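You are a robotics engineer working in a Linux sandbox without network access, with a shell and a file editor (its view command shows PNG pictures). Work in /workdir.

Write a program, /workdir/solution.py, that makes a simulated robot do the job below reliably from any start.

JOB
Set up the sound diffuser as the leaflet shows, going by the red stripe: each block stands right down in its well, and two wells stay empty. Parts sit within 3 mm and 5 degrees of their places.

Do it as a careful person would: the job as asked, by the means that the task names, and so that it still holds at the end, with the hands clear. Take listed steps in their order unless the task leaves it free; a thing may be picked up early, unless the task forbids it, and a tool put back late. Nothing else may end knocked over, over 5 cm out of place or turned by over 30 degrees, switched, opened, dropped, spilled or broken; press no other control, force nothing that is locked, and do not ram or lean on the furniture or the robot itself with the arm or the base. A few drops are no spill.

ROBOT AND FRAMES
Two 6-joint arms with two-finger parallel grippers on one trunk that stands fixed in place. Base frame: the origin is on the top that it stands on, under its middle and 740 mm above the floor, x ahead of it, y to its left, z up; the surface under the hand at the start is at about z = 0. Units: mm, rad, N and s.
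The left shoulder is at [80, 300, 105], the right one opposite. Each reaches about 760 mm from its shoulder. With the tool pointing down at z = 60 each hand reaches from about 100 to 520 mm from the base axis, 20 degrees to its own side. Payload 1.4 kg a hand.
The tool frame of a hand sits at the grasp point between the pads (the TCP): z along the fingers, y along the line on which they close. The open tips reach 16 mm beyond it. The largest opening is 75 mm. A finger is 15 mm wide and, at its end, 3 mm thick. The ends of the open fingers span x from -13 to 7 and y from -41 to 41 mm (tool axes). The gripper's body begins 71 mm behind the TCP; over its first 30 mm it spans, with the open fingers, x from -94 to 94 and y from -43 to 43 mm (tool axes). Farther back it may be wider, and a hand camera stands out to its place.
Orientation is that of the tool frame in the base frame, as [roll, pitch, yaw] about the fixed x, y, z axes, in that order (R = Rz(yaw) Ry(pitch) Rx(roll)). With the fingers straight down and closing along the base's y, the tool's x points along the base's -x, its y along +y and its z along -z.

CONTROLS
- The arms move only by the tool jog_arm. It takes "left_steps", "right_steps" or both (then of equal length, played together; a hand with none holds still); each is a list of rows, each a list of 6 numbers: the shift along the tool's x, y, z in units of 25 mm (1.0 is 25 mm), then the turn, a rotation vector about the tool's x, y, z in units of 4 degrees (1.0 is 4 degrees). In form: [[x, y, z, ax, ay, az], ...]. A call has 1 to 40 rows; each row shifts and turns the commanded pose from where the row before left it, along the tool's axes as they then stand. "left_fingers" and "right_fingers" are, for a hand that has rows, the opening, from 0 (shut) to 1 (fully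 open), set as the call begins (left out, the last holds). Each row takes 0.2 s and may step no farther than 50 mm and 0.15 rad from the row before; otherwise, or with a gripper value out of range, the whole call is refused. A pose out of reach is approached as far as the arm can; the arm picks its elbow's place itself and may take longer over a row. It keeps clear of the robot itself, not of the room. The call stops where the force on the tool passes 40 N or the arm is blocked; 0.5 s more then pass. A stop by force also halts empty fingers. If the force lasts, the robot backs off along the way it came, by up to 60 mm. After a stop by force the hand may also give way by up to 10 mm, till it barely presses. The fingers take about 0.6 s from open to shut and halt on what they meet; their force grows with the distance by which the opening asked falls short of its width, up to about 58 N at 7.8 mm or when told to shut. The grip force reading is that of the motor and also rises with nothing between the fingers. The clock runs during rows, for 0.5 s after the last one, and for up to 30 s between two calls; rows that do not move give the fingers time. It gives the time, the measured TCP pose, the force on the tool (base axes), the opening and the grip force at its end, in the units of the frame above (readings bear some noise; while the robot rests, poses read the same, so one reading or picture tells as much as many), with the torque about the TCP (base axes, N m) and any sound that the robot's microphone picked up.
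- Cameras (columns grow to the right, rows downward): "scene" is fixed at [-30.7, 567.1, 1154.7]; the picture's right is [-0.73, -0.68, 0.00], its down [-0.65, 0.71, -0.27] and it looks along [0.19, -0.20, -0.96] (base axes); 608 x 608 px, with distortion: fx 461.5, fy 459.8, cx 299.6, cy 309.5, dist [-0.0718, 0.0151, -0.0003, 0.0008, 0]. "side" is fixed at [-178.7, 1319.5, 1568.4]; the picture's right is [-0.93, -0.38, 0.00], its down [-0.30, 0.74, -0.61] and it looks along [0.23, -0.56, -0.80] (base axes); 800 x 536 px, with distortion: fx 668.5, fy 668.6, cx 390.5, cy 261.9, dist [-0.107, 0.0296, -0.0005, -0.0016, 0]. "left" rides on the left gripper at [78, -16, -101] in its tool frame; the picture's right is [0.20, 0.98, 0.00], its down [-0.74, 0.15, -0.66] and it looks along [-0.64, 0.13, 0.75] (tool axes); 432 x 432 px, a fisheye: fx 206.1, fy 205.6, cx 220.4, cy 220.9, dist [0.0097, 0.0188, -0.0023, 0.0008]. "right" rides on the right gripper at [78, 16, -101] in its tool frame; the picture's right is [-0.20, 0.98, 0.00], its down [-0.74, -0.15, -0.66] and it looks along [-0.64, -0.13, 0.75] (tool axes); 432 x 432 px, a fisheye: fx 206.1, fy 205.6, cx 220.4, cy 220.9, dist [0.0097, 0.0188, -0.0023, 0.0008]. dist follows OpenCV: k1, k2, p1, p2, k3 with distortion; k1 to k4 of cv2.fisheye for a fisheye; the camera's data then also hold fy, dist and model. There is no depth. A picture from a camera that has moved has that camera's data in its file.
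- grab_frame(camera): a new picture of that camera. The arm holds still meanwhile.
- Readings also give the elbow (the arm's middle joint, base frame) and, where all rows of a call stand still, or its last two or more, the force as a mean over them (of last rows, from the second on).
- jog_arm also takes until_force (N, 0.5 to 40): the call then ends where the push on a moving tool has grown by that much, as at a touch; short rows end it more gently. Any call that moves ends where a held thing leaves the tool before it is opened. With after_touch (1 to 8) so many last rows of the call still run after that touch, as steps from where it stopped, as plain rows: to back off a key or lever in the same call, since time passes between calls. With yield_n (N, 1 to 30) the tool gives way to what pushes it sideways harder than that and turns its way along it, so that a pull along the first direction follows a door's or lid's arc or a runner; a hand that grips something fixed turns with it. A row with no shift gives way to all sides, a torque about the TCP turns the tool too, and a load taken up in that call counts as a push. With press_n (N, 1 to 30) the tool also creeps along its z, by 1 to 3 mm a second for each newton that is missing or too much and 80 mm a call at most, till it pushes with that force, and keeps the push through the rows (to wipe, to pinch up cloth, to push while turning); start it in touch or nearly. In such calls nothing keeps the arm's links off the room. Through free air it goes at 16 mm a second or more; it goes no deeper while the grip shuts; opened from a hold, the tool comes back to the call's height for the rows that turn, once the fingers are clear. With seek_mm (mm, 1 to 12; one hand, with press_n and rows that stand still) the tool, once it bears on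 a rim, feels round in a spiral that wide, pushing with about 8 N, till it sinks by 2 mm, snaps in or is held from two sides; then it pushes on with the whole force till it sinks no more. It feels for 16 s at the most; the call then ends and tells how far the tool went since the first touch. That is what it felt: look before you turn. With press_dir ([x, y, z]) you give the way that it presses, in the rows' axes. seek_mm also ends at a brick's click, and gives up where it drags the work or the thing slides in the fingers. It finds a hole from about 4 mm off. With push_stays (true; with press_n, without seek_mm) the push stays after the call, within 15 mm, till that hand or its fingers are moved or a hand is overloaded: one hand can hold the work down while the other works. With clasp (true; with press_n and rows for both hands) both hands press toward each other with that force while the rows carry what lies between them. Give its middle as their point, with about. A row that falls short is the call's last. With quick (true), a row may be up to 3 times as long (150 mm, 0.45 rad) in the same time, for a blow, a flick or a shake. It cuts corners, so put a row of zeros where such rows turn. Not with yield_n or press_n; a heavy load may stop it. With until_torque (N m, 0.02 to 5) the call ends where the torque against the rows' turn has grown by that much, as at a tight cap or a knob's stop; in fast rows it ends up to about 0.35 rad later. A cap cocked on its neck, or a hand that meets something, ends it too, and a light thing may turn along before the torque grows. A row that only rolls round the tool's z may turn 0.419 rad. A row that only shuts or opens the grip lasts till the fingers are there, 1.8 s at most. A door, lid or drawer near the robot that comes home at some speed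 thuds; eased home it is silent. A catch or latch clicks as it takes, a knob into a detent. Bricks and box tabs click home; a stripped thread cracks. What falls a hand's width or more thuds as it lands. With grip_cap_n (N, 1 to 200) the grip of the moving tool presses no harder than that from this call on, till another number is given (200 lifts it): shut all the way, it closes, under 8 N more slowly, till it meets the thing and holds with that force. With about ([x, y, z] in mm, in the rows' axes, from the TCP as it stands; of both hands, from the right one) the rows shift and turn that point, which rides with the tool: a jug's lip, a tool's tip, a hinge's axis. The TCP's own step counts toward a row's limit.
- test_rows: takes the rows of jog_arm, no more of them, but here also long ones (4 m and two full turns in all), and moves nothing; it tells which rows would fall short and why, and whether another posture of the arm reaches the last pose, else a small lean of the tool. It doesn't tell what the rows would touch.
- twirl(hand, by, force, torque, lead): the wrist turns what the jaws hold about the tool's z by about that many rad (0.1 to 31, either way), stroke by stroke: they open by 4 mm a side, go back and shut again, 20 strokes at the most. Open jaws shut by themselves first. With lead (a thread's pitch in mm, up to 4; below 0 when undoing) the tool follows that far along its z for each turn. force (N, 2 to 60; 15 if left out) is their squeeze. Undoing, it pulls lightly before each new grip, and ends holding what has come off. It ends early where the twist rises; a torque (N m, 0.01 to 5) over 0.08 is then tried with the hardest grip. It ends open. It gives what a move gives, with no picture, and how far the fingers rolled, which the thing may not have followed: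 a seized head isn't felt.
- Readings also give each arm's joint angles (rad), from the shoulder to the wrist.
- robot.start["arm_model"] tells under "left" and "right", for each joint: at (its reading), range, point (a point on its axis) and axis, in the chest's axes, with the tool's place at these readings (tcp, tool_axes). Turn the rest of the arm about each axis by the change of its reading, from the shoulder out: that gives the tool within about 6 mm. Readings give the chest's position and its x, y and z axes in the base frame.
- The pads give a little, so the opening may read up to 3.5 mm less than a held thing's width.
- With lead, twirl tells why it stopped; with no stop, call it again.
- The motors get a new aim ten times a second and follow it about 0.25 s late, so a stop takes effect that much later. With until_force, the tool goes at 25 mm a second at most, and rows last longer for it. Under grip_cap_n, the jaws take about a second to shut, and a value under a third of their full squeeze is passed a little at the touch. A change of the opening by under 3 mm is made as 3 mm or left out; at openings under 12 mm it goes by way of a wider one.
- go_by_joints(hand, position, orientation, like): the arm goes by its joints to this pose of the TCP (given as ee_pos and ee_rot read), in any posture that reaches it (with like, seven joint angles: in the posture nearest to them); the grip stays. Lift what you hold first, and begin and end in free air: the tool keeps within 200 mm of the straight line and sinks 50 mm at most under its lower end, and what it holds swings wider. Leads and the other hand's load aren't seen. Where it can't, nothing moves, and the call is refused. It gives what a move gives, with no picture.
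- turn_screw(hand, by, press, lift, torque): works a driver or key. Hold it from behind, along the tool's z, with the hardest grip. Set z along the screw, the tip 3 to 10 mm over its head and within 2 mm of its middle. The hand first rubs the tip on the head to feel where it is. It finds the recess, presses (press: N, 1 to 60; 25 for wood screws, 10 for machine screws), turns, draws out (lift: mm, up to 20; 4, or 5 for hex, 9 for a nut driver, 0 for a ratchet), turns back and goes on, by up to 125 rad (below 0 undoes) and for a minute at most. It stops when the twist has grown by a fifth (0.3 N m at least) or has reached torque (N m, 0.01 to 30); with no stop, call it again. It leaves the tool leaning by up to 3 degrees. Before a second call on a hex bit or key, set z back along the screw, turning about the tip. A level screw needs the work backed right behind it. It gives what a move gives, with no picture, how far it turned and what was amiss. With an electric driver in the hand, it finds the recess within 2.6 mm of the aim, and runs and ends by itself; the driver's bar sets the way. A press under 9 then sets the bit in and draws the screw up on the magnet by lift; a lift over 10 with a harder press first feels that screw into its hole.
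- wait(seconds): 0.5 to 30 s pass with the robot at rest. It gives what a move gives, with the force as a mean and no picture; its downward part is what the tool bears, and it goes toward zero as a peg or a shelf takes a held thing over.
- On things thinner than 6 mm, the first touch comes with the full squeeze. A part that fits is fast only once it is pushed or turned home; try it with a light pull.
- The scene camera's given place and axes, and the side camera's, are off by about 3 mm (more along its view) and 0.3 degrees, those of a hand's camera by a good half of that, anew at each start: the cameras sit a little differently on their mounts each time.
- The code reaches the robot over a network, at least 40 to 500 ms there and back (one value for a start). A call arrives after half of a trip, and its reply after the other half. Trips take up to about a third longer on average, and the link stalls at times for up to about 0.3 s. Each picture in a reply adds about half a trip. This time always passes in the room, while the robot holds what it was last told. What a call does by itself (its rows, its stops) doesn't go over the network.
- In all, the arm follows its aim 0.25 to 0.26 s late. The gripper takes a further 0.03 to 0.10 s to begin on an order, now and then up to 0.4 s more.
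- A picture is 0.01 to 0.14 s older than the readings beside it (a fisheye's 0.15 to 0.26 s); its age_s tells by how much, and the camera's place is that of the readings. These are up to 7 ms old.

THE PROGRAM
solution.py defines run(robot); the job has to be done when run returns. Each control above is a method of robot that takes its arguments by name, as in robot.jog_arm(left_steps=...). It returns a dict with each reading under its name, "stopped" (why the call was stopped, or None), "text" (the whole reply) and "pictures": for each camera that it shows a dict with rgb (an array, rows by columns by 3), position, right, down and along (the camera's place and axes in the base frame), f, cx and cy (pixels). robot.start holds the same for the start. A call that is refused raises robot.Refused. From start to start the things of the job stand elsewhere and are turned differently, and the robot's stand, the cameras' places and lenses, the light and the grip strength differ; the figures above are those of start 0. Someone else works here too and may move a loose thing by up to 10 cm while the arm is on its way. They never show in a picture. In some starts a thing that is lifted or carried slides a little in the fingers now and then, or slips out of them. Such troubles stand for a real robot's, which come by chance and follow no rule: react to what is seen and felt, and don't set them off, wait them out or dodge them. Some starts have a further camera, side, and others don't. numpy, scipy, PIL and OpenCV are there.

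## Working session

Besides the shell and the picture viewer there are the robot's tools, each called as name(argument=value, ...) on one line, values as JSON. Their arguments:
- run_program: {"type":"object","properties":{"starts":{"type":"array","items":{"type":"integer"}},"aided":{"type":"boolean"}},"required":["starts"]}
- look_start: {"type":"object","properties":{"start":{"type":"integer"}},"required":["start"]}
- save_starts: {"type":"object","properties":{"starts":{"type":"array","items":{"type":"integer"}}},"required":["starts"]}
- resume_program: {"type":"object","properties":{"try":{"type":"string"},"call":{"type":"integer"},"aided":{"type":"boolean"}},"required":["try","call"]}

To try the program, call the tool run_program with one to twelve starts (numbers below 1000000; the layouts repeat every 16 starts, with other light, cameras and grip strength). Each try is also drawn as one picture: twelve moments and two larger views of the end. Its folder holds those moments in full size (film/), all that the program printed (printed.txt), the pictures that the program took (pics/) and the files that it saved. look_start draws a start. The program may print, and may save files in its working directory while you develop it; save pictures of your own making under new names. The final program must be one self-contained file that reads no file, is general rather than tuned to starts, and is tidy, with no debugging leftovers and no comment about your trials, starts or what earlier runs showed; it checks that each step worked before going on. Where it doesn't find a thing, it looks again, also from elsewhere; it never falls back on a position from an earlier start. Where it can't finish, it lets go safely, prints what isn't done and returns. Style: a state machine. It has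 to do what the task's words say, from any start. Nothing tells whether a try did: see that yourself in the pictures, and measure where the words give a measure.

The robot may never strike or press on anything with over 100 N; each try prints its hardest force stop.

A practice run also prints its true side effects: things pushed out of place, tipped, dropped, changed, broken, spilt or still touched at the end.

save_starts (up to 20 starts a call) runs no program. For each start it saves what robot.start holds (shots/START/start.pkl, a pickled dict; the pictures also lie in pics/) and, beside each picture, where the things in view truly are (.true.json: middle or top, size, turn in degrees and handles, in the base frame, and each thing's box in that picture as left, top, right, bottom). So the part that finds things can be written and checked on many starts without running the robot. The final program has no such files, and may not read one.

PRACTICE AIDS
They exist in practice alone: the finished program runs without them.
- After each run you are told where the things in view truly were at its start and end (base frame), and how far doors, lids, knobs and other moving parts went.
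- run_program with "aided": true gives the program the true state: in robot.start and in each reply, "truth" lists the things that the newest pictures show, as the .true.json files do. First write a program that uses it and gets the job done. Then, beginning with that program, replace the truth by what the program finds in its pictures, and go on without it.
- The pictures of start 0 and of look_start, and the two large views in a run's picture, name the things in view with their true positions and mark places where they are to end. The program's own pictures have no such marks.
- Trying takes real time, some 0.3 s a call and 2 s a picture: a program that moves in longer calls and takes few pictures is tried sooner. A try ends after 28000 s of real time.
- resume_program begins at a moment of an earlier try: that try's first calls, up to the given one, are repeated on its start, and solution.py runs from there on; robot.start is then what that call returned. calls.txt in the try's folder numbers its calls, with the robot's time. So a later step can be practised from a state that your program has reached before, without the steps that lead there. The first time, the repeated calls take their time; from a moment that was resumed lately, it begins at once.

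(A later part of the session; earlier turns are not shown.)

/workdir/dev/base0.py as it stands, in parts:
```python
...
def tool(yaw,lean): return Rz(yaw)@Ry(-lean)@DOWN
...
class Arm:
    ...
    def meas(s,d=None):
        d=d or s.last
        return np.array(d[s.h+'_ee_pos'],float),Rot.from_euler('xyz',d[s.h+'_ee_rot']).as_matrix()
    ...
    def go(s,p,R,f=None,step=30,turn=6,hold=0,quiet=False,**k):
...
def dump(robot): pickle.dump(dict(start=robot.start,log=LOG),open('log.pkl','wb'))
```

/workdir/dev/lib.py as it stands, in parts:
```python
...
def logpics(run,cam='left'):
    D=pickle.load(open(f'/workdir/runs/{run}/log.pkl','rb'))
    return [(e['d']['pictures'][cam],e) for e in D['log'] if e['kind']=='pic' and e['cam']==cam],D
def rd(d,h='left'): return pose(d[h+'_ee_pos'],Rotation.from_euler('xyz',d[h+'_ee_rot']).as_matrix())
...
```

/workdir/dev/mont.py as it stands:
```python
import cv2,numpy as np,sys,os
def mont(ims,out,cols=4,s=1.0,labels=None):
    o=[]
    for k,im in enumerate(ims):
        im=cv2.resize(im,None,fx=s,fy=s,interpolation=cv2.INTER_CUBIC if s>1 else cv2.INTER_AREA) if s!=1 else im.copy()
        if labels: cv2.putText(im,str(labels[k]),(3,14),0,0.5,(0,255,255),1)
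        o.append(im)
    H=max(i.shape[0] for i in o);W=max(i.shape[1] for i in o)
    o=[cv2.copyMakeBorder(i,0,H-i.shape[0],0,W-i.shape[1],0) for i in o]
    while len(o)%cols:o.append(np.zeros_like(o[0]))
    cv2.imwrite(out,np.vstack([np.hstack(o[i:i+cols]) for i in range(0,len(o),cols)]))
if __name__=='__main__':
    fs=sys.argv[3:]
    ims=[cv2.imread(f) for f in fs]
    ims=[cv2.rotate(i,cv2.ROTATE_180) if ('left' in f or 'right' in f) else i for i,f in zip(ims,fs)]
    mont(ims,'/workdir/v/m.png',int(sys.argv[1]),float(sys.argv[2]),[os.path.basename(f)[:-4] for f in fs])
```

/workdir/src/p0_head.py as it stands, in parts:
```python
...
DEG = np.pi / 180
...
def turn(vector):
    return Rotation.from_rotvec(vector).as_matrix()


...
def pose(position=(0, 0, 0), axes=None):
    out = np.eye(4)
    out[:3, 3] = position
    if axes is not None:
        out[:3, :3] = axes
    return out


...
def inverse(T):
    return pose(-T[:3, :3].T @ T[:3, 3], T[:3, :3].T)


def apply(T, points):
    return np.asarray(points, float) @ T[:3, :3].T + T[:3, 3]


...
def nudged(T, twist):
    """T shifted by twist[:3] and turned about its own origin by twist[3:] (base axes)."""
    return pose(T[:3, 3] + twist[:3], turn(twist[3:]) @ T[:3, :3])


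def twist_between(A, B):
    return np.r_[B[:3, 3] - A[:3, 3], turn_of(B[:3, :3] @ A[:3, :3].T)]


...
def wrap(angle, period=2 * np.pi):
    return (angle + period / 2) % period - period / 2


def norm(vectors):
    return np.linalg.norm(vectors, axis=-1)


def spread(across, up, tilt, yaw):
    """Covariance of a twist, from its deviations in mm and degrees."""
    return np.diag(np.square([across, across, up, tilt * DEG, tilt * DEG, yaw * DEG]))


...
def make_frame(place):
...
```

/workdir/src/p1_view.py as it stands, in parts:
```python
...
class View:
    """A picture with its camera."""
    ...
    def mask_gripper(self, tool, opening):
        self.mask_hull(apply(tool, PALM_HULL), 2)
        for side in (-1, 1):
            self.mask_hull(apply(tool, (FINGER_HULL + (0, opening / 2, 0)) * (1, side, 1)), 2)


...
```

View /workdir/v/m.png

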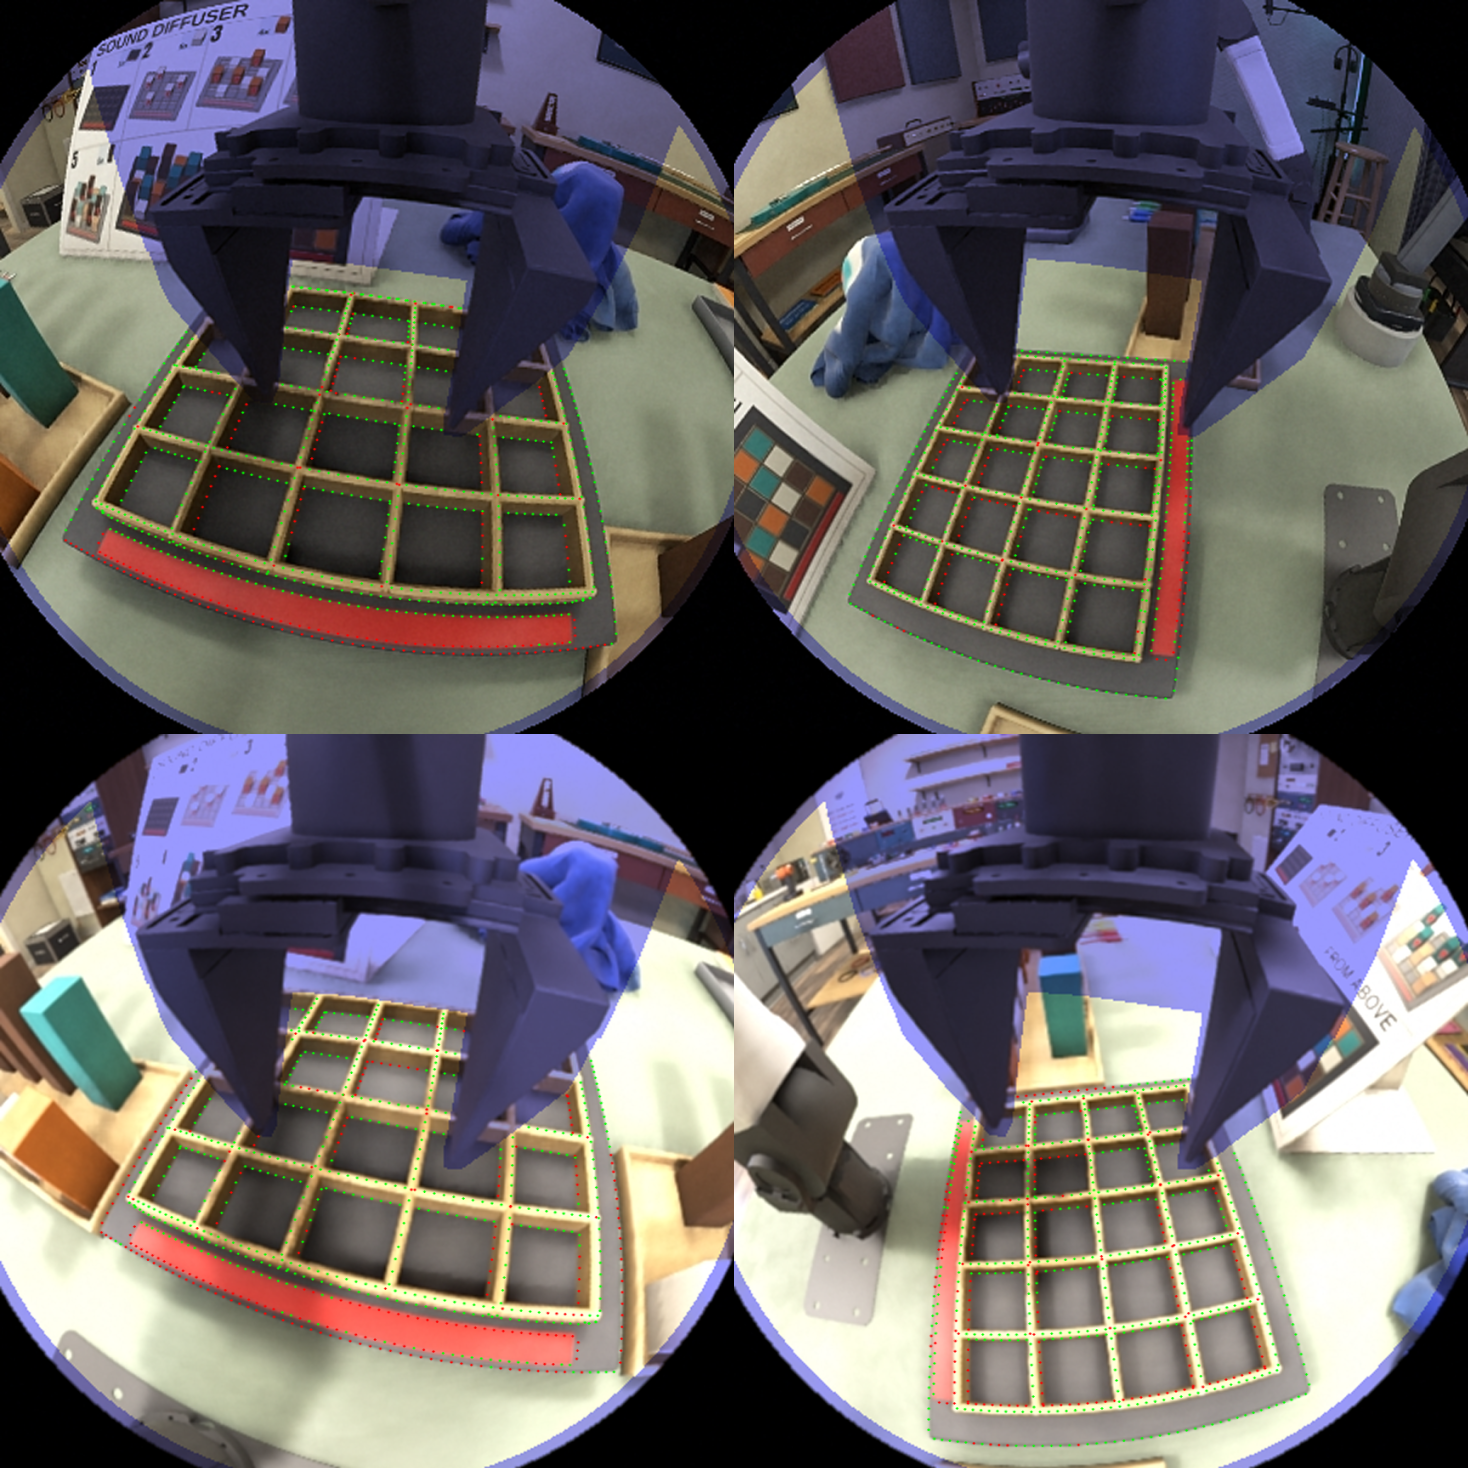

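```bash
cd /workdir; cat > /tmp/a.py <<'EOF'
exec(open('dev/lib.py').read())
F=pickle.load(open('v/fits.pkl','rb'))
P,D=logpics('004_start10')
V=[]
for run,k,vp,fp,sh in F:
    if '10' in run and k in(1,2,3,5,6,9,12,14,15):
        pic,e=P[k];v=View(pic);v.mask_gripper(rd(e['last']),e['last']['left_width']);v.pose=vp;V.append((v,fp))
def cost(g):
    global PITCH,WALL,FLOOR_Z,STRIPE_X,STRIPE_HALF
    PITCH,WALL,FLOOR_Z,STRIPE_X=g[:4];STRIPE_HALF=tuple(g[4:6])
    c=[]
    for v,fp in V:
        v.middle=np.array([220.4,220.9])+g[6]
        f=Fit(v,[(make_frame(fp),None)],camera=spread(6,4,2.5,2.5),reaches=(3,))
        m=f.edges.contrast>4
        c.append(np.minimum(f.error[m]**2,1.5).mean())
    return np.mean(c)
g=np.array([41.5,3.5,24,-96,6,103,0]);st=np.array([.15,.4,.8,.5,.5,1,.5])
b=cost(g);print(b)
for it in range(9):
    for i in range(7):
        for s in(1,-1):
            h=g.copy();h[i]+=s*st[i];c=cost(h)
            if c<b:b=c;g=h;break
        else: st[i]*=.6
    print(g,b)
EOF
python3 /tmp/a.py
```

```text
0.3733113977374003
[ 41.35   3.5   24.   -96.     6.5  104.     0.  ] 0.30339944720766104
[ 41.2    3.74  23.52 -96.     6.5  104.     0.  ] 0.2868799700659826
[ 41.2    3.74  23.52 -96.     6.8  104.     0.  ] 0.2840938084874474
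[ 41.2    3.74  23.52 -96.11   6.8  104.     0.  ] 0.2839344356226303
[ 41.2    3.74  23.69 -96.     6.62 104.     0.  ] 0.2823788345211825
[ 41.2    3.74  23.69 -96.     6.62 104.     0.  ] 0.2823788345211825
[ 41.2    3.74  23.69 -96.     6.62 104.     0.  ] 0.2823788345211825
[ 41.2    3.74  23.69 -96.     6.62 104.     0.  ] 0.2823788345211825
[ 41.2    3.74  23.69 -96.     6.62 104.     0.  ] 0.2823788345211825
```

```bash
cd /workdir; cat > /tmp/b.py <<'EOF'
exec(open('dev/lib.py').read())
from scipy.optimize import least_squares
F=pickle.load(open('v/fits.pkl','rb'))
J=[0,1,3,4,5,6]
for run in ('004_start10','003_start0'):
    P,D=logpics(run);m=D['start']['arm_model']['left']
    at=np.array(m['at'])[J];pt=np.array(m['point'])[J]+[0,0,105];ax=np.array(m['axis'])[J];ax/=norm(ax)[:,None]
    T0=pose(np.array(m['tcp'])+[0,0,105],Rotation.from_matrix(np.array(m['tool_axes']).T).as_matrix())
    def fk(q):
        T=np.eye(4)
        for i in range(6):
            R=turn(ax[i]*(q[i]-at[i]));T=T@pose(pt[i]-R@pt[i],R)
        return T@T0
    data=[]
    for r,k,vp,fp,sh in F:
        if r!=run:continue
        pic,e=P[k];q=np.array(e['last']['left_joint angles'])[J];Tr=rd(e['last'])
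        data.append((q,Tr,inverse(Tr)@View(pic).pose,vp))
    print('fk vs read',np.abs([twist_between(fk(q),Tr)/[1,1,1,DEG,DEG,DEG] for q,Tr,_,_ in data]).max(0))
    def res(x):
        return np.concatenate([twist_between(fk(q+x[:6]*DEG)@nudged(M,x[6:12]*[1,1,1,DEG,DEG,DEG]),vp)/[1,1,1,.3*DEG,.3*DEG,.3*DEG] for q,Tr,M,vp in data]+[x[6:9]/1.5,x[9:12]/.2])
    s=least_squares(res,np.zeros(12));print(s.x)
    for (q,Tr,M,vp),r in zip(data,s.fun[:-6].reshape(-1,6)):
        d=least_squares(lambda x:twist_between(fk(q+x*DEG)@nudged(M,s.x[6:12]*[1,1,1,DEG,DEG,DEG]),vp)/[1,1,1,.3*DEG,.3*DEG,.3*DEG],np.zeros(6)).x
        print(q,r*[1,1,1,.3,.3,.3],d)
EOF
python3 /tmp/b.py
```

```text
fk vs read [0.55 0.55 0.35 0.06 0.12 0.11]
[  0.47  -5.86   6.4   -6.08  -0.25   5.91  -2.36  -0.11 -13.48  -0.1   -0.19   0.01]
[ 0.15 -0.08  1.76  1.45  1.57  0.15] [-1.77  1.58 -0.78  0.01 -0.1  -0.07] [ 0.19 -6.34  6.93 -6.21 -0.26  5.57]
[ 0.16 -0.09  2.    1.23  1.57  0.16] [ 1.18  0.91  0.87  0.11 -0.02 -0.26] [ 0.35 -5.6   5.98 -5.91 -0.17  5.53]
[ 0.18 -0.18  2.21  1.12  1.57  0.18] [ 0.2  -0.89  2.73 -0.11  0.25  0.13] [ 0.59 -5.79  5.84 -5.36 -0.38  6.18]
[0.15 0.07 1.98 1.11 1.57 0.15] [-0.31  0.26 -5.09  0.    0.29 -0.03] [ 0.42 -5.45  7.33 -7.12 -0.3   5.85]
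[0.38 0.13 1.89 1.12 1.57 0.05] [ 0.5  -4.56 -7.03  0.44  0.14  0.44] [ 1.19 -4.91  7.13 -7.46  0.22  7.04]
[-0.16  0.04  1.98  1.11  1.58  0.18] [-1.45  8.16 -3.74 -0.5  -0.01 -0.35] [-1.35 -5.55  7.11 -7.01 -0.95  3.8 ]
[ 0.2  -0.41  2.06  1.15  1.63  0.19] [-2.81 -0.82  5.51  0.32 -0.04  0.02] [ 1.11 -6.2   5.24 -4.51  0.32  6.38]
[ 0.18 -0.23  1.73  1.29  1.63  0.17] [-2.24 -0.34  0.92  0.45 -0.21 -0.15] [ 0.96 -6.25  6.32 -5.72  0.33  6.02]
[ 0.01 -0.58  1.93  1.35  1.58  0.01] [-6.63  3.54  8.89  0.43 -0.23 -0.04] [-0.89 -6.35  4.16 -3.57 -0.61  4.5 ]
[ 0.29 -0.12  1.89  1.38  1.57 -0.48] [-3.48  0.8  -1.53 -0.21 -0.45  0.12] [ 0.45 -6.89  7.32 -6.45 -0.31  6.03]
[ 0.39 -0.21  1.95  1.39  1.57 -1.17] [-1.03  0.99  0.8  -0.41 -0.36  0.27] [ 0.16 -6.28  6.31 -6.05 -0.49  5.9 ]
[ 0.68  0.04  1.92  1.52  1.96 -0.83] [-1.64 -4.11 -1.53  0.05  0.06  0.48] [ 1.29 -5.18  6.2  -5.96 -0.57  7.27]
[ 0.68  0.09  2.06  1.33  1.96 -0.83] [ 0.25 -5.01 -2.16  0.3   0.49  0.65] [ 1.08 -4.36  5.74 -5.86 -0.64  7.21]
[ 0.17 -0.09  1.83  1.42  1.58  0.15] [-2.63  0.07 -1.09  0.15 -0.2  -0.17] [ 0.7  -6.49  7.05 -6.27 -0.06  5.96]
[-0.01 -0.21  1.95  1.4   1.57  1.2 ] [-0.29 -3.25  2.09  0.6  -0.28 -0.18] [ 1.58 -5.92  5.68 -5.57  0.45  6.78]
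[-0.46 -0.13  2.02  1.44  1.19  1.07] [-2.87  8.32  3.12 -0.18 -1.37  0.08] [-1.99 -5.7   5.81 -5.78 -0.83  3.28]
[ 0.16 -0.09  1.82  1.42  1.57  0.16] [-2.5  -0.35 -0.43  0.09  0.04  0.36] [ 0.51 -6.43  6.96 -6.01 -0.13  6.32]
[0.31 0.14 1.48 1.37 1.62 0.3 ] [ 0.67 -5.12 -7.46  0.87  0.27  0.3 ] [ 1.46 -5.36  7.57 -7.14  0.78  7.  ]
fk vs read [0.54 0.44 0.55 0.08 0.09 0.1 ]
[ 0.17  1.99 -1.37  1.42  2.38  3.93  0.56 -0.68  2.21 -0.12  0.09  0.02]
[0.01 0.03 1.6  1.35 1.57 0.01] [ 7.5  -0.41  1.79 -0.42  1.3  -0.04] [ 0.13  4.41 -3.83  2.76  1.93  3.89]
[ 0.15 -0.08  1.76  1.45  1.57  0.15] [-0.12  0.31  0.29 -0.01 -0.3   0.07] [ 0.09  1.81 -1.42  1.34  2.42  3.91]
[ 0.16 -0.09  2.01  1.23  1.57  0.15] [1.88 0.55 2.54 0.15 0.16 0.12] [-0.04  2.4  -2.27  2.09  2.51  3.84]
[ 0.18 -0.18  2.2   1.12  1.57  0.18] [ 0.95  0.02 -1.76  0.3  -0.5   0.23] [ 0.12  1.96 -1.21  0.87  2.76  4.11]
[ 0.21 -0.41  2.06  1.16  1.64  0.2 ] [ 0.34  0.85 -0.96  0.11  0.38  0.01] [-0.08  2.24 -1.2   1.37  2.34  3.69]
[ 0.18 -0.22  1.72  1.3   1.63  0.17] [-1.79  0.05  0.32  0.06  0.26 -0.31] [ 0.36  1.83 -1.25  1.71  2.36  3.81]
[ 0.29 -0.12  1.87  1.38  1.57 -0.48] [-0.55  1.17 -0.21 -0.26 -0.5   0.19] [-0.17  1.55 -1.21  1.14  2.28  3.77]
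[ 0.4  -0.2   1.94  1.39  1.57 -1.16] [-1.62  2.07 -0.87 -0.27 -0.17  0.14] [-0.25  1.41 -0.85  1.21  2.2   3.64]
[ 0.68  0.04  1.92  1.52  1.96 -0.83] [-0.23  1.66 -0.54  0.36 -0.49  0.2 ] [-0.18  1.82 -0.92  1.02  2.98  4.01]
[ 0.17 -0.08  1.8   1.43  1.58  0.15] [-0.6  -0.42  0.26  0.1  -0.32 -0.29] [ 0.46  1.78 -1.4   1.36  2.54  3.94]
[-0.   -0.21  1.95  1.41  1.58  1.21] [-1.79 -2.32 -0.7   0.55 -0.09 -0.35] [ 0.99  1.73 -1.26  1.51  2.91  4.42]
[-0.12 -0.31  1.9   1.22  1.65  0.22] [-0.93 -1.19 -0.16 -0.58  0.08 -0.47] [ 0.38  1.9  -1.14  1.41  1.76  3.84]
```

```bash
cd /workdir; sed -i 's/^PITCH, WALL = .*/PITCH, WALL = 41.2, 3.7/; s/^FLOOR_Z, RIM_Z = .*/FLOOR_Z, RIM_Z = 24.0, 39.0/; s/^STRIPE_X, STRIPE_HALF = .*/STRIPE_X, STRIPE_HALF = -96.0, (6.6, 104.0)/' src/p0_head.py; cat > /tmp/b.py <<'EOF'
exec(open('dev/lib.py').read())
from scipy.optimize import least_squares
F=pickle.load(open('v/fits.pkl','rb'))
J=[0,1,3,4,5,6];S=np.array([1,1,1,DEG,DEG,DEG])
for run in ('004_start10','003_start0'):
    P,D=logpics(run);m=D['start']['arm_model']['left']
    at=np.array(m['at'])[J];pt=np.array(m['point'])[J]+[0,0,105];ax=np.array(m['axis'])[J];ax/=norm(ax)[:,None]
    T0=pose(np.array(m['tcp'])+[0,0,105],Rotation.from_matrix(np.array(m['tool_axes']).T).as_matrix())
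    def fk(q):
        T=np.eye(4)
        for i in range(6):
            R=turn(ax[i]*(q[i]-at[i]));T=T@pose(pt[i]-R@pt[i],R)
        return T@T0
    data=[]
    for r,k,vp,fp,sh in F:
        if r!=run:continue
        pic,e=P[k];q=np.array(e['last']['left_joint angles'])[J];Tr=rd(e['last'])
        v=View(pic);v.mask_gripper(Tr,75);v.pose=vp;Fit(v,[(make_frame(fp),None)],camera=spread(60,40,25,25),reaches=(4,3,3))
        if not(k==0 and '003' in run): data.append((q,Tr,inverse(Tr)@View(pic).pose,v.pose))
    for name,pri in (('base xyz',[10]*6+[1.5]*3+[.2]*3+[30]*3+[.01]*3+[.01]*6),('base6',[10]*6+[1.5]*3+[.2]*3+[30]*3+[10,10,.01]+[.01]*6),('gain',[10]*6+[1.5]*3+[.2]*3+[.01]*6+[10]*6),('all',[10]*6+[1.5]*3+[.2]*3+[30]*3+[10,10,.01]+[5]*6)):
        def res(x):
            return np.concatenate([twist_between(nudged(pose((60,300,0)),x[12:18]*S)@pose((-60,-300,0))@fk(q+x[:6]*DEG+x[18:24]*DEG*(q-at))@nudged(M,x[6:12]*S),vp)/[1,1,1,.3*DEG,.3*DEG,.3*DEG] for q,Tr,M,vp in data]+[x/pri])
        s=least_squares(res,np.zeros(24));r=s.fun[:-24].reshape(-1,6)*[1,1,1,.3,.3,.3];print(name,s.x,'\n   rms',r.std(0))
    print(r)
EOF
python3 /tmp/b.py
```

```text
base xyz [ -0.86  -0.16  -1.2   -4.37  -0.31   4.62   1.67  -0.39  -2.9   -0.08   0.11   0.   -25.14  -0.53  -2.46   0.    -0.     0.    -0.     0.    -0.    -0.     0.    -0.  ] 
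   rms [0.71 1.36 0.97 0.32 0.25 0.24]
base6 [ -0.75   0.12  -1.04  -4.28  -0.71   4.77   1.56  -0.05  -2.73  -0.11  -0.01  -0.01 -23.02   1.46  -2.53   0.33  -0.51   0.    -0.     0.    -0.    -0.     0.    -0.  ] 
   rms [0.75 1.33 0.97 0.29 0.25 0.22]
gain [-0.15 -3.42  5.59 -5.41 -0.27  5.91  0.13  0.3  -9.83 -0.09 -0.09 -0.02 -0.   -0.   -0.    0.   -0.01  0.    3.18  3.32 -0.63 -0.1  -0.35 -1.51] 
   rms [1.25 2.14 2.99 0.3  0.61 0.66]
all [ -0.69   0.56  -1.1   -4.15  -0.56   4.76   1.55  -0.3   -2.34  -0.05  -0.13   0.   -22.7    0.94  -3.15   0.18  -0.68   0.    -0.33   0.31  -0.28  -1.32   0.2   -0.22] 
   rms [0.65 1.37 0.88 0.24 0.19 0.19]
[[ 0.34  2.36  0.5  -0.17  0.03 -0.13]
 [ 1.51  1.58  0.94 -0.06 -0.28 -0.34]
 [ 0.61  0.35  1.43 -0.19  0.18  0.12]
 [-0.38 -0.15 -0.02 -0.17  0.08 -0.14]
 [ 0.71  0.05  0.25  0.01 -0.08  0.28]
 [-0.27 -0.71  0.12 -0.11 -0.18 -0.2 ]
 [-0.01 -0.18 -0.07 -0.14  0.15  0.05]
 [-0.03 -1.11 -0.53  0.09 -0.04 -0.05]
 [-0.15  0.27  0.18  0.05  0.18  0.01]
 [-1.02  0.96 -0.32 -0.14 -0.09 -0.01]
 [-0.16  2.36 -1.41 -0.46 -0.18 -0.13]
 [-0.59 -0.71 -0.79  0.15 -0.2  -0.09]
 [-0.27 -0.35 -0.6   0.13 -0.07  0.02]
 [ 0.01  0.28  0.89  0.14  0.13 -0.2 ]
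 [-0.06 -3.11 -1.02  0.57 -0.07  0.09]
 [-1.34  0.6  -1.54 -0.01 -0.38  0.27]
 [ 0.24  0.03  1.74  0.04  0.41  0.33]
 [ 0.84 -2.52  0.24  0.53  0.02  0.27]]
base xyz [ 1.45  0.21  0.83  1.21  2.28  5.16 -2.02  0.09  0.08 -0.2   0.17  0.    8.63  3.9   0.76  0.   -0.   -0.   -0.   -0.   -0.   -0.   -0.   -0.  ] 
   rms [0.7  0.69 0.92 0.14 0.4  0.19]
base6 [ 1.41  0.39  0.91  1.21  2.19  5.12 -1.99  0.07  0.13 -0.22  0.14  0.01  9.52  3.93  0.75  0.01 -0.26 -0.   -0.   -0.   -0.   -0.   -0.   -0.  ] 
   rms [0.69 0.7  0.93 0.13 0.4  0.19]
gain [ 0.37  0.33 -0.56  0.89  2.23  3.77 -1.93 -0.39 -0.39 -0.18  0.24  0.02  0.    0.    0.   -0.    0.   -0.   -1.77 -2.46 -0.1   0.44  1.32  0.19] 
   rms [0.69 1.04 0.96 0.25 0.3  0.18]
all [ 1.58  0.25  0.17  1.25  2.3   5.02 -2.06  0.15 -0.66 -0.19  0.13  0.    5.61  3.84 -0.72 -0.08 -0.18 -0.   -1.29 -1.51 -0.17  0.17  0.46  0.09] 
   rms [0.69 0.72 0.98 0.13 0.3  0.13]
[[ 1.55  0.65  0.43 -0.15  0.14  0.1 ]
 [ 0.05  0.1   0.39  0.1  -0.17  0.15]
 [-0.21 -0.64 -2.47  0.07 -0.57  0.12]
 [ 0.27  1.87  0.16 -0.2   0.22  0.01]
 [ 0.23 -0.32  1.4   0.3   0.62 -0.03]
 [-0.3   0.02 -0.12 -0.08 -0.31  0.1 ]
 [ 0.15 -0.08 -0.41  0.03 -0.02 -0.1 ]
 [-0.31  0.18 -0.62  0.1  -0.07 -0.13]
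 [-0.13 -0.62  0.05  0.01 -0.05 -0.25]
 [ 0.22 -0.29 -0.04 -0.02 -0.02 -0.13]
 [-1.53 -0.87  1.23 -0.11  0.23  0.14]]
```

```bash
cd /workdir; cat > src/p3_kin.py <<'EOF'

# ---------------------------------------------------------------- the arm's geometry

class Kinematics:
    """Forward and inverse kinematics of one arm, from the robot's own arm model."""

    JOINTS = [0, 1, 3, 4, 5, 6]

    def __init__(self, start, hand):
        model = start["arm_model"][hand]
        chest = np.array(start["chest position"], float)
        self.at, self.limits, self.points, self.axes = (
            np.array(model[key], float)[self.JOINTS] for key in ("at", "range", "point", "axis"))
        self.points += chest
        self.axes /= norm(self.axes)[:, None]
        tool_axes = Rotation.from_matrix(np.array(model["tool_axes"], float).T).as_matrix()
        self.tool = pose(model["tcp"] + chest, tool_axes)
        self.base = self.points[0] * (1, 1, 0)
        cross = self.points[5] + self.axes[5] * ((self.points[4] - self.points[5]) @ self.axes[5])
        self.cross = apply(inverse(self.tool), cross)
        self.heading = np.arctan2(*(cross - self.base)[1::-1])
        plane = np.array([np.cos(self.heading), np.sin(self.heading), 1j])
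        self.shoulder = (self.points[1] - self.base) @ plane
        self.links = np.diff(np.vstack([self.points[1:4], cross]), axis=0) @ plane
        self.pitch = np.angle(self.axes[4] @ plane)
        self.skews = np.array([np.cross(np.eye(3), axis) for axis in self.axes])

    def frames(self, joints):
        """How each link has moved from the model's posture (..., 6, 4, 4)."""
        angles = (np.asarray(joints) - self.at)[..., None, None]
        axes = (np.eye(3) + np.sin(angles) * self.skews
                + (1 - np.cos(angles)) * (self.skews @ self.skews))
        out = np.zeros(axes.shape[:-2] + (4, 4))
        out[..., :3, :3], out[..., 3, 3] = axes, 1
        out[..., :3, 3] = self.points - (axes @ self.points[..., None])[..., 0]
        for k in range(1, 6):
            out[..., k, :, :] = out[..., k - 1, :, :] @ out[..., k, :, :]
        return out

    def forward(self, joints):
        return self.frames(joints)[..., 5, :, :] @ self.tool

    def inverse(self, T):
        """Joint angles for tool poses (..., 4, 4), elbow up; NaN where the arm is too short."""
        axes = T[..., :3, :3] @ self.tool[:3, :3].T
        cross = T[..., :3, :3] @ self.cross + T[..., :3, 3] - self.base
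        heading = np.arctan2(cross[..., 1], cross[..., 0])
        cos, sin = np.cos(heading), np.sin(heading)
        plane, normal = np.stack([cos, sin, 1j + 0 * cos], -1), np.stack([-sin, cos, 0 * cos], -1)
        roll_axis, mark = axes @ self.axes[5], axes @ self.axes[4]
        yaw_axis = np.cross(normal, roll_axis)
        pitch = wrap(self.pitch - np.angle((yaw_axis * plane).sum(-1)))
        reach = (cross * plane).sum(-1) - self.links[2] * np.exp(-1j * pitch) - self.shoulder
        upper, fore = np.abs(self.links[:2])
        with np.errstate(invalid="ignore"):
            lift = np.arccos((upper ** 2 + np.abs(reach) ** 2 - fore ** 2)
                             / (2 * upper * np.abs(reach)))
            elbow = upper * np.exp(1j * (np.angle(reach) + lift))
            first = -np.angle(elbow / self.links[0])
            second = -np.angle((reach - elbow) / self.links[1])
        return self.at + np.stack([
            wrap(heading - self.heading) * np.sign(self.axes[0, 2]),
            first, second - first, pitch - second,
            np.arcsin(self.axes[3] @ self.axes[5])
            - np.arcsin(np.clip((normal * roll_axis).sum(-1), -1, 1)),
            np.arctan2((np.cross(yaw_axis, mark) * roll_axis).sum(-1), (yaw_axis * mark).sum(-1)),
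        ], -1)

    def slack(self, joints):
        """How far the nearest joint is from its end."""
        room = np.minimum(joints - self.limits[:, 0], self.limits[:, 1] - joints).min(-1)
        return np.nan_to_num(room, nan=-1.0)


def tool_axes(heading, lean):
    """Fingers down, closing across the heading, their tips swung towards it by lean."""
    return turn((0, 0, heading)) @ turn((0, -lean, 0)) @ np.diag([-1.0, 1.0, -1.0])

EOF
cat > /tmp/b.py <<'EOF'
exec(open('dev/lib.py').read())
for run in ('004_start10','003_start0'):
    P,D=logpics(run);K=Kinematics(D['start'],'left')
    q=np.random.uniform(-.6,.6,(200,6))+K.at;print(np.nanmax(np.abs(K.inverse(K.forward(q))-q),0)*1000,K.cross,abs(K.links))
    prev=K.at
    for e in [e for e in D['log'] if e['kind']=='go'][:16]:
        qm=K.inverse(rd(e['d']));qc=K.inverse(pose(e['p'],e['R']))
        print(((qm-prev)*1000).round(),((qc-qm)*1000).round());prev=qm
EOF
python3 /tmp/b.py
cat > dev/e3.py <<'EOF'
def run(robot):
    L=Arm(robot,'left');K=Kinematics(robot.start,'left')
    L.go([300,295,170],tool(0,15))
    out=[]
    for r in (110,130,150,180):
        for lean in (0,15,25,35,45):
            s=Arm(robot,'left');s.p,s.R=L.p,L.R
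            rows=s.rows([300,300,120],tool(0,lean),500,90);s.p=np.array([300.,300,120]);s.R=tool(0,lean)
            for z in (60,140):
                u=Arm(robot,'left');u.p,u.R=s.p,s.R
                rr=rows+u.rows([60+r,300,z],s.R,500,90)
                t=robot.test_rows(left_steps=rr)['text'];print(r,lean,z,t[:230])
    def J(): return K.inverse(pose(*L.meas()))
    def play(qs):
        rows=[]
        for q in qs:
            T=K.forward(q);rows+=L.rows(T[:3,3],T[:3,:3],49,8.5);L.p,L.R=T[:3,3],T[:3,:3]
        L.last=robot.jog_arm(left_steps=rows)
    band=np.array([10,6,6,14,14,14])/1000
    rng=np.random.default_rng(0)
    for name,pat in (('none',[0]),('alt',[2,-1.8,1.6,-1.4,1.2,-1,.8,-.6,.4,0]),('alt3',[3,-2.6,2.2,-1.8,1.4,-1,.6,0]),('dbl',[1.6,1.6,-1.3,-1.3,1,1,-.7,-.7,0])):
        for k in range(5):
            L.go(np.array([270,260,120])+rng.uniform(-30,30,3),tool(rng.uniform(-10,10),20+rng.uniform(-5,5)),quiet=True)
            q=K.inverse(pose(L.p,L.R));e0=q-J()
            play([q+a*band for a in pat]);e1=q-J();pe=L.meas()[0]-L.p
            L.pic('left',name)
            L.last=robot.wait(seconds=3)
            print(name,(e0*1000).round(),(e1*1000).round(),((q-J())*1000).round(),pe.round(1))
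    dump(robot)
EOF
cat src/p0_head.py src/p3_kin.py dev/base0.py dev/e3.py > solution.py
```

```text
[0.12 0.08 0.2  0.18 0.15 0.21] [ -43.97    0.07 -166.3 ] [264.   252.25  74.05]
[   1. -414.  333.  -91.    4.    1.] [ 7. -4. -0.  6.  8.  7.]
[143. -97. 144. 121.   3. 145.] [ 9. -7.  9.  6.  2.  8.]
[   5.   -7.  238. -225.    1.    3.] [ 4. -2. 11. -7.  1.  5.]
[  23.  -94.  213. -110.   -1.   25.] [ 3. -3.  1. -3.  3.  2.]
[ -36.  253. -232.  -11.   -0.  -32.] [ -6.   9. -17.  -8.   3. -11.]
[ 236.   62.  -94.   13.   -3. -104.] [  7.   7. -11.   7.   5.  -8.]
[-540.  -92.  100.   -5.   10.  133.] [-6. -9.  8.  2. -5.  4.]
[ 360. -446.   73.   40.   57.    7.] [ 12.  -2. -14.   8.  11.  14.]
[ -24.  176. -329.  140.    2.  -17.] [ -1.  11. -17.   7.  -3.  -4.]
[-173. -356.  201.   56.  -57. -163.] [-4. -9. 11.  6. -7. -7.]
[ 289.  458.  -42.   34.  -12. -486.] [  6.  12. -14.  -2.   5.  -7.]
[ 101.  -80.   60.    6.    3. -689.] [ 4. -3.  4.  8.  2. -5.]
[282. 244. -24. 131. 395. 340.] [  3.  10. -14.  10.   7.   8.]
[   3.   48.  137. -188.   -1.    5.] [-1. 10.  3. -3.  8.  3.]
[-514. -176. -233.   84. -387.  972.] [ -3.  -1. -15.   3.  -5.  15.]
[-174. -121.  122.  -18.   -4. 1051.] [ 3. -5.  8.  1. -1. 17.]
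[0.19 0.05 0.15 0.08 0.18 0.21] [ -44.01    0.01 -166.26] [264.06 252.16  73.98]
[-0. -0.  0. -0.  1.  1.] [0. 0. 0. 0. 0. 0.]
[0. 0. 0. 0. 0. 0.] [0. 0. 0. 0. 0. 0.]
[0. 0. 0. 0. 0. 0.] [0. 0. 0. 0. 0. 0.]
[   4. -408.  292.  -53.    4.    1.] [  5. -13.  15. -11.   8.   6.]
[ 143. -103.  158.  106.    0.  141.] [ 7. -9.  9.  6.  5. 11.]
[   5.  -11.  247. -227.    1.    3.] [ 2. -0.  2. -5.  4.  7.]
[  22.  -90.  195. -102.   -1.   24.] [  2.  -7.  10. -10.   5.   6.]
[  31. -229. -143.   35.   70.   23.] [  1.   0. -15.   4.   7.  -1.]
[ -34.  185. -339.  138.   -5.  -34.] [-2.  6. -8.  5. -1. -2.]
[ 115.  100.  145.   82.  -59. -647.] [ 5.  9.  8.  3. -2. -7.]
[ 105.  -79.   78.   14.   -1. -682.] [ -1.  -7.   8.   5.  -0. -12.]
[277. 237. -20. 128. 392. 333.] [  3.  12. -13.  10.   7.   7.]
[-509. -119. -120.  -92. -385.  981.] [-4. -8.  9. -9. -7.  9.]
[-169. -124.  144.  -21.   -2. 1052.] [-4. -8. 10. -8. -6. 10.]
[-117. -109.  -42. -193.   75. -987.] [ 0. -6.  5. -2. -3. -2.]
[-187. -111.   52. -206.  -53. -182.] [ -6.  -9.  17. -17.  -8.  -7.]
```

run_program(starts=[4], aided=true)

```text
start 4: the program ran to its end; ended at 183 s after 121 calls; force stops 0; side effects: none; picture: runs/005_start4/film.png
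truly, at the start (base frame, mm): diffuser frame middle [260.0, 260.0, 20.0], turned -90.0 degrees; short block middle [181.0, 499.0, 28.0], turned -95.0 degrees; short block middle [181.0, 88.0, 28.0], turned -88.0 degrees; short block middle [181.0, 566.0, 28.0], turned -92.0 degrees; short block middle [181.0, -180.0, 28.0], turned -85.0 degrees; short block middle [181.0, -113.0, 28.0], turned -89.0 degrees; medium block middle [181.0, 432.0, 40.0], turned -93.0 degrees; medium block middle [181.0, 633.0, 40.0], turned -86.0 degrees; medium block middle [181.0, 700.0, 40.0], turned -90.0 degrees; medium block middle [181.0, 21.0, 40.0], turned -94.0 degrees; long block middle [181.0, -46.0, 53.0], turned -87.0 degrees; long block middle [251.0, 466.0, 53.0], turned -91.0 degrees; long block middle [251.0, -146.0, 53.0], turned -95.0 degrees; long block middle [251.0, -79.0, 53.0], turned -88.0 degrees; extra long block middle [251.0, 600.0, 65.0], turned -92.0 degrees; extra long block middle [251.0, 667.0, 65.0], turned -85.0 degrees
truly, at the end (base frame, mm): diffuser frame middle [260.0, 260.0, 20.0], turned -90.0 degrees; short block middle [181.0, 499.0, 28.0], turned -95.0 degrees; short block middle [181.0, 88.0, 28.0], turned -88.0 degrees; short block middle [181.0, 566.0, 28.0], turned -92.0 degrees; short block middle [181.0, -180.0, 28.0], turned -85.0 degrees; short block middle [181.0, -113.0, 28.0], turned -89.0 degrees; medium block middle [181.0, 432.0, 40.0], turned -93.0 degrees; medium block middle [181.0, 633.0, 40.0], turned -86.0 degrees; medium block middle [181.0, 700.0, 40.0], turned -90.0 degrees; medium block middle [181.0, 21.0, 40.0], turned -94.0 degrees; long block middle [181.0, -46.0, 53.0], turned -87.0 degrees; long block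 middle [251.0, 466.0, 53.0], turned -91.0 degrees; long block middle [251.0, -146.0, 53.0], turned -95.0 degrees; long block middle [251.0, -79.0, 53.0], turned -88.0 degrees; extra long block middle [251.0, 600.0, 65.0], turned -92.0 degrees; extra long block middle [251.0, 667.0, 65.0], turned -85.0 degrees
: row 2 (row 2: the arm would meet the robot's body; short by 56.0 mm and 0.0 rad; no clear posture reaches the last pose from here; it does with the tool turned by [0.262, 0.367, 0.262] rad about the bas
180 45 140 left hand would fall short: row 2 (row 2: the arm would meet the robot's body; short by 24.0 mm and 0.0 rad; no clear posture reaches the last pose from here; it does with the tool turned by [-0.122, 0.192, -0.14] rad about the ba
none [15. -5.  7. -7. 12.  8.] [12. -6.  6. -5. 12.  8.] [11. -5.  5. -4. 12.  7.] [0.5 0.8 0.2]
none [ -1.   3. -14.   8.  10.  13.] [ 0.  2. -8.  4. 12. 12.] [ 0.  1. -6.  3. 11. 11.] [-1.1 -1.2 -1.7]
none [  4.   5. -13.   8.  -2.  -7.] [  2.   5. -12.   7.  -3.  -7.] [  2.   6. -12.   8.  -4.  -7.] [-0.9  1.  -2.2]
none [-6. -8.  9.  7. -9. -2.] [-5. -8.  9.  7. -8. -2.] [-5. -8.  9.  6. -8. -1.] [ 3.8 -0.1  1.5]
none [ 7. -3. -9. 10.  6.  9.] [ 6. -3. -9. 10.  7. 10.] [ 5. -4. -8.  9.  6.  9.] [ 0.5  0.2 -2.7]
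alt [ -7.   7. -13.  12.  -9.  -6.] [-1. -0. -3. -0. -3.  1.] [-1. -1. -2. -1. -3.  1.] [-0.6  0.2 -1. ]
alt [ 4. 16.  5. -7.  5.  7.] [ 2.  2. -2. -1.  3.  6.] [ 2.  2. -2. -1.  3.  6.] [-0.6  0.4 -0.2]
alt [ -1.  -8. -13.   7.   8.  11.] [ 4. -0. -4. -0.  2.  4.] [ 4. -1. -3. -1.  2.  5.] [-0.8  0.9 -1.3]
alt [  7.   7.   9. -10.  -4.  -4.] [ 2. -1.  2. -1.  0.  3.] [ 1. -1.  2. -1.  1.  3.] [0.2 0.4 0.3]
alt [ 3.  4.  5. -7. -1. -2.] [-0.  0.  1. -0. -2.  4.] [-0.  0.  1. -0. -2.  4.] [0.2 0.4 0.3]
alt3 [  1.   8. -11.   6.  -1.   0.] [ 3. -0. -3. -4.  0.  4.] [ 3. -1. -2. -4.  0.  4.] [-1.2  1.1 -0.9]
alt3 [-7. -7.  8.  8.  2.  6.] [ 4. -1. -5.  0.  0.  5.] [ 5. -2. -4. -0.  0.  5.] [-0.7  1.2 -1.5]
alt3 [ 6.  5. 14. -9.  9. 10.] [ 1. -1. -0.  1. -1.  3.] [ 1. -1. -0.  1. -1.  3.] [ 0.2  0.4 -0.2]
alt3 [  0.  12. -18.  14.  -5.   0.] [ 4. -3. -2. -1.  1.  5.] [ 4. -3. -1. -1.  1.  5.] [-0.2  1.1 -1. ]
alt3 [ -0. -12.  11.  -9.  10.  12.] [ 0.  1. -3.  0.  0. -2.] [-0.  0. -2.  0.  1. -0.] [-0.6 -0.  -0.7]
dbl [ 10.  -6. -13.   9.   8.   8.] [ 6. -4.  1.  2.  4.  4.] [ 4. -4.  1.  2.  2.  3.] [ 0.9  0.6 -0.5]
dbl [ 4. 10.  8. -5. -8. -6.] [ 2. -3.  2. -1.  0.  5.] [ 2. -3.  2. -1.  0.  5.] [0.4 0.4 0. ]
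dbl [ -3.  -8. -12.   9.  -6.  -4.] [ 1. -3. -4.  4.  0.  4.] [ 3. -4. -2.  3.  3.  6.] [ 0.2  0.4 -1.5]
dbl [-4.  4. 11. -9.  7.  7.] [ 1. -2.  3. -0.  2.  5.] [ 1. -3.  3. -0.  2.  5.] [0.7 0.2 0.3]
dbl [  9.   5. -13.  12.   8.  12.] [ 1. -1. -6.  2.  1.  5.] [ 2. -1. -5.  2.  3.  6.] [-0.7  0.5 -2.1]
```

```bash
cd /workdir; sed -n 2,41p runs/005_start4/printed.txt | sed 's/left hand would fall short: //; s/; no clear.*//' | cut -c1-130
```

```text
110 0 60 row 2 (row 2: the arm would meet the robot's body; short by 28.0 mm and 0.0 rad
110 0 140 every row is in reach
110 15 60 row 2 (row 2: the arm would meet the robot's body; short by 59.0 mm and 0.0 rad
110 15 140 every row is in reach
110 25 60 row 2 (row 2: the arm would meet the robot's body; short by 80.0 mm and 0.0 rad
110 25 140 every row is in reach
110 35 60 row 2 (row 2: the arm would meet the robot's body; short by 101.0 mm and 0.0 rad
110 35 140 row 2 (row 2: the arm would meet the robot's body; short by 60.0 mm and 0.0 rad
110 45 60 row 2 (row 2: the arm would meet the robot's body; short by 119.0 mm and 0.0 rad
110 45 140 row 2 (row 2: the arm would meet the robot's body; short by 101.0 mm and 0.0 rad
130 0 60 row 2 (row 2: the arm would meet the robot's body; short by 13.0 mm and 0.0 rad
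130 0 140 every row is in reach
130 15 60 row 2 (row 2: the arm would meet the robot's body; short by 42.0 mm and 0.0 rad
130 15 140 every row is in reach
130 25 60 row 2 (row 2: the arm would meet the robot's body; short by 64.0 mm and 0.0 rad
130 25 140 every row is in reach
130 35 60 row 2 (row 2: the arm would meet the robot's body; short by 84.0 mm and 0.0 rad
130 35 140 row 2 (row 2: the arm would meet the robot's body; short by 36.0 mm and 0.0 rad
130 45 60 row 2 (row 2: the arm would meet the robot's body; short by 100.0 mm and 0.0 rad
130 45 140 row 2 (row 2: the arm would meet the robot's body; short by 81.0 mm and 0.0 rad
150 0 60 every row is in reach
150 0 140 every row is in reach
150 15 60 row 2 (row 2: the arm would meet the robot's body; short by 27.0 mm and 0.0 rad
150 15 140 every row is in reach
150 25 60 row 2 (row 2: the arm would meet the robot's body; short by 46.0 mm and 0.0 rad
150 25 140 every row is in reach
150 35 60 row 2 (row 2: the arm would meet the robot's body; short by 67.0 mm and 0.0 rad
150 35 140 row 2 (row 2: the arm would meet the robot's body; short by 7.0 mm and 0.0 rad
150 45 60 row 2 (row 2: the arm would meet the robot's body; short by 83.0 mm and 0.0 rad
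150 45 140 row 2 (row 2: the arm would meet the robot's body; short by 59.0 mm and 0.0 rad
180 0 60 every row is in reach
180 0 140 every row is in reach
180 15 60 every row is in reach
180 15 140 every row is in reach
180 25 60 row 2 (row 2: the arm would meet the robot's body; short by 22.0 mm and 0.0 rad
180 25 140 every row is in reach
180 35 60 row 2 (row 2: the arm would meet the robot's body; short by 43.0 mm and 0.0 rad
180 35 140 every row is in reach
180 45 60 row 2 (row 2: the arm would meet the robot's body; short by 56.0 mm and 0.0 rad
180 45 140 row 2 (row 2: the arm would meet the robot's body; short by 24.0 mm and 0.0 rad
```

save_starts(starts=[16,17,18,19,20,21,22,23,24,25,26,27,28,29,30,31,32,33,34,35])

```text
shots/16: start.pkl, pics/000_scene.true.json, pics/000_right.true.json, pics/000_left.true.json, pics/000_side.true.json
shots/17: start.pkl, pics/000_scene.true.json, pics/000_right.true.json, pics/000_left.true.json, pics/000_side.true.json
shots/18: start.pkl, pics/000_scene.true.json, pics/000_right.true.json, pics/000_left.true.json, pics/000_side.true.json
shots/19: start.pkl, pics/000_scene.true.json, pics/000_right.true.json, pics/000_left.true.json, pics/000_side.true.json
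shots/20: start.pkl, pics/000_scene.true.json, pics/000_right.true.json, pics/000_left.true.json, pics/000_side.true.json
shots/21: start.pkl, pics/000_scene.true.json, pics/000_right.true.json, pics/000_left.true.json, pics/000_side.true.json
shots/22: start.pkl, pics/000_scene.true.json, pics/000_right.true.json, pics/000_left.true.json, pics/000_side.true.json
shots/23: start.pkl, pics/000_scene.true.json, pics/000_right.true.json, pics/000_left.true.json, pics/000_side.true.json
shots/24: start.pkl, pics/000_scene.true.json, pics/000_right.true.json, pics/000_left.true.json, pics/000_side.true.json
shots/25: start.pkl, pics/000_scene.true.json, pics/000_right.true.json, pics/000_left.true.json, pics/000_side.true.json
shots/26: start.pkl, pics/000_scene.true.json, pics/000_right.true.json, pics/000_left.true.json, pics/000_side.true.json
shots/27: start.pkl, pics/000_scene.true.json, pics/000_right.true.json, pics/000_left.true.json, pics/000_side.true.json
shots/28: start.pkl, pics/000_scene.true.json, pics/000_right.true.json, pics/000_left.true.json, pics/000_side.true.json
shots/29: start.pkl, pics/000_scene.true.json, pics/000_right.true.json, pics/000_left.true.json, pics/000_side.true.json
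shots/30: start.pkl, pics/000_scene.true.json, pics/000_right.true.json, pics/000_left.true.json, pics/000_side.true.json
shots/31: start.pkl, pics/000_scene.true.json, pics/000_right.true.json, pics/000_left.true.json, pics/000_side.true.json
shots/32: start.pkl, pics/000_scene.true.json, pics/000_right.true.json, pics/000_left.true.json, pics/000_side.true.json
shots/33: start.pkl, pics/000_scene.true.json, pics/000_right.true.json, pics/000_left.true.json, pics/000_side.true.json
shots/34: start.pkl, pics/000_scene.true.json, pics/000_right.true.json, pics/000_left.true.json, pics/000_side.true.json
shots/35: start.pkl, pics/000_scene.true.json, pics/000_right.true.json, pics/000_left.true.json, pics/000_side.true.json
```

save_starts(starts=[36,37,38,39,40,41,42,43,44,45,46,47,48,49,50,51,52,53,54,55])

```text
shots/36: start.pkl, pics/000_scene.true.json, pics/000_right.true.json, pics/000_left.true.json, pics/000_side.true.json
shots/37: start.pkl, pics/000_scene.true.json, pics/000_right.true.json, pics/000_left.true.json, pics/000_side.true.json
shots/38: start.pkl, pics/000_scene.true.json, pics/000_right.true.json, pics/000_left.true.json, pics/000_side.true.json
shots/39: start.pkl, pics/000_scene.true.json, pics/000_right.true.json, pics/000_left.true.json, pics/000_side.true.json
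shots/40: start.pkl, pics/000_scene.true.json, pics/000_right.true.json, pics/000_left.true.json, pics/000_side.true.json
shots/41: start.pkl, pics/000_scene.true.json, pics/000_right.true.json, pics/000_left.true.json, pics/000_side.true.json
shots/42: start.pkl, pics/000_scene.true.json, pics/000_right.true.json, pics/000_left.true.json, pics/000_side.true.json
shots/43: start.pkl, pics/000_scene.true.json, pics/000_right.true.json, pics/000_left.true.json, pics/000_side.true.json
shots/44: start.pkl, pics/000_scene.true.json, pics/000_right.true.json, pics/000_left.true.json, pics/000_side.true.json
shots/45: start.pkl, pics/000_scene.true.json, pics/000_right.true.json, pics/000_left.true.json, pics/000_side.true.json
shots/46: start.pkl, pics/000_scene.true.json, pics/000_right.true.json, pics/000_left.true.json, pics/000_side.true.json
shots/47: start.pkl, pics/000_scene.true.json, pics/000_right.true.json, pics/000_left.true.json, pics/000_side.true.json
shots/48: start.pkl, pics/000_scene.true.json, pics/000_right.true.json, pics/000_left.true.json, pics/000_side.true.json
shots/49: start.pkl, pics/000_scene.true.json, pics/000_right.true.json, pics/000_left.true.json, pics/000_side.true.json
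shots/50: start.pkl, pics/000_scene.true.json, pics/000_right.true.json, pics/000_left.true.json, pics/000_side.true.json
shots/51: start.pkl, pics/000_scene.true.json, pics/000_right.true.json, pics/000_left.true.json, pics/000_side.true.json
shots/52: start.pkl, pics/000_scene.true.json, pics/000_right.true.json, pics/000_left.true.json, pics/000_side.true.json
shots/53: start.pkl, pics/000_scene.true.json, pics/000_right.true.json, pics/000_left.true.json, pics/000_side.true.json
shots/54: start.pkl, pics/000_scene.true.json, pics/000_right.true.json, pics/000_left.true.json, pics/000_side.true.json
shots/55: start.pkl, pics/000_scene.true.json, pics/000_right.true.json, pics/000_left.true.json, pics/000_side.true.json
```

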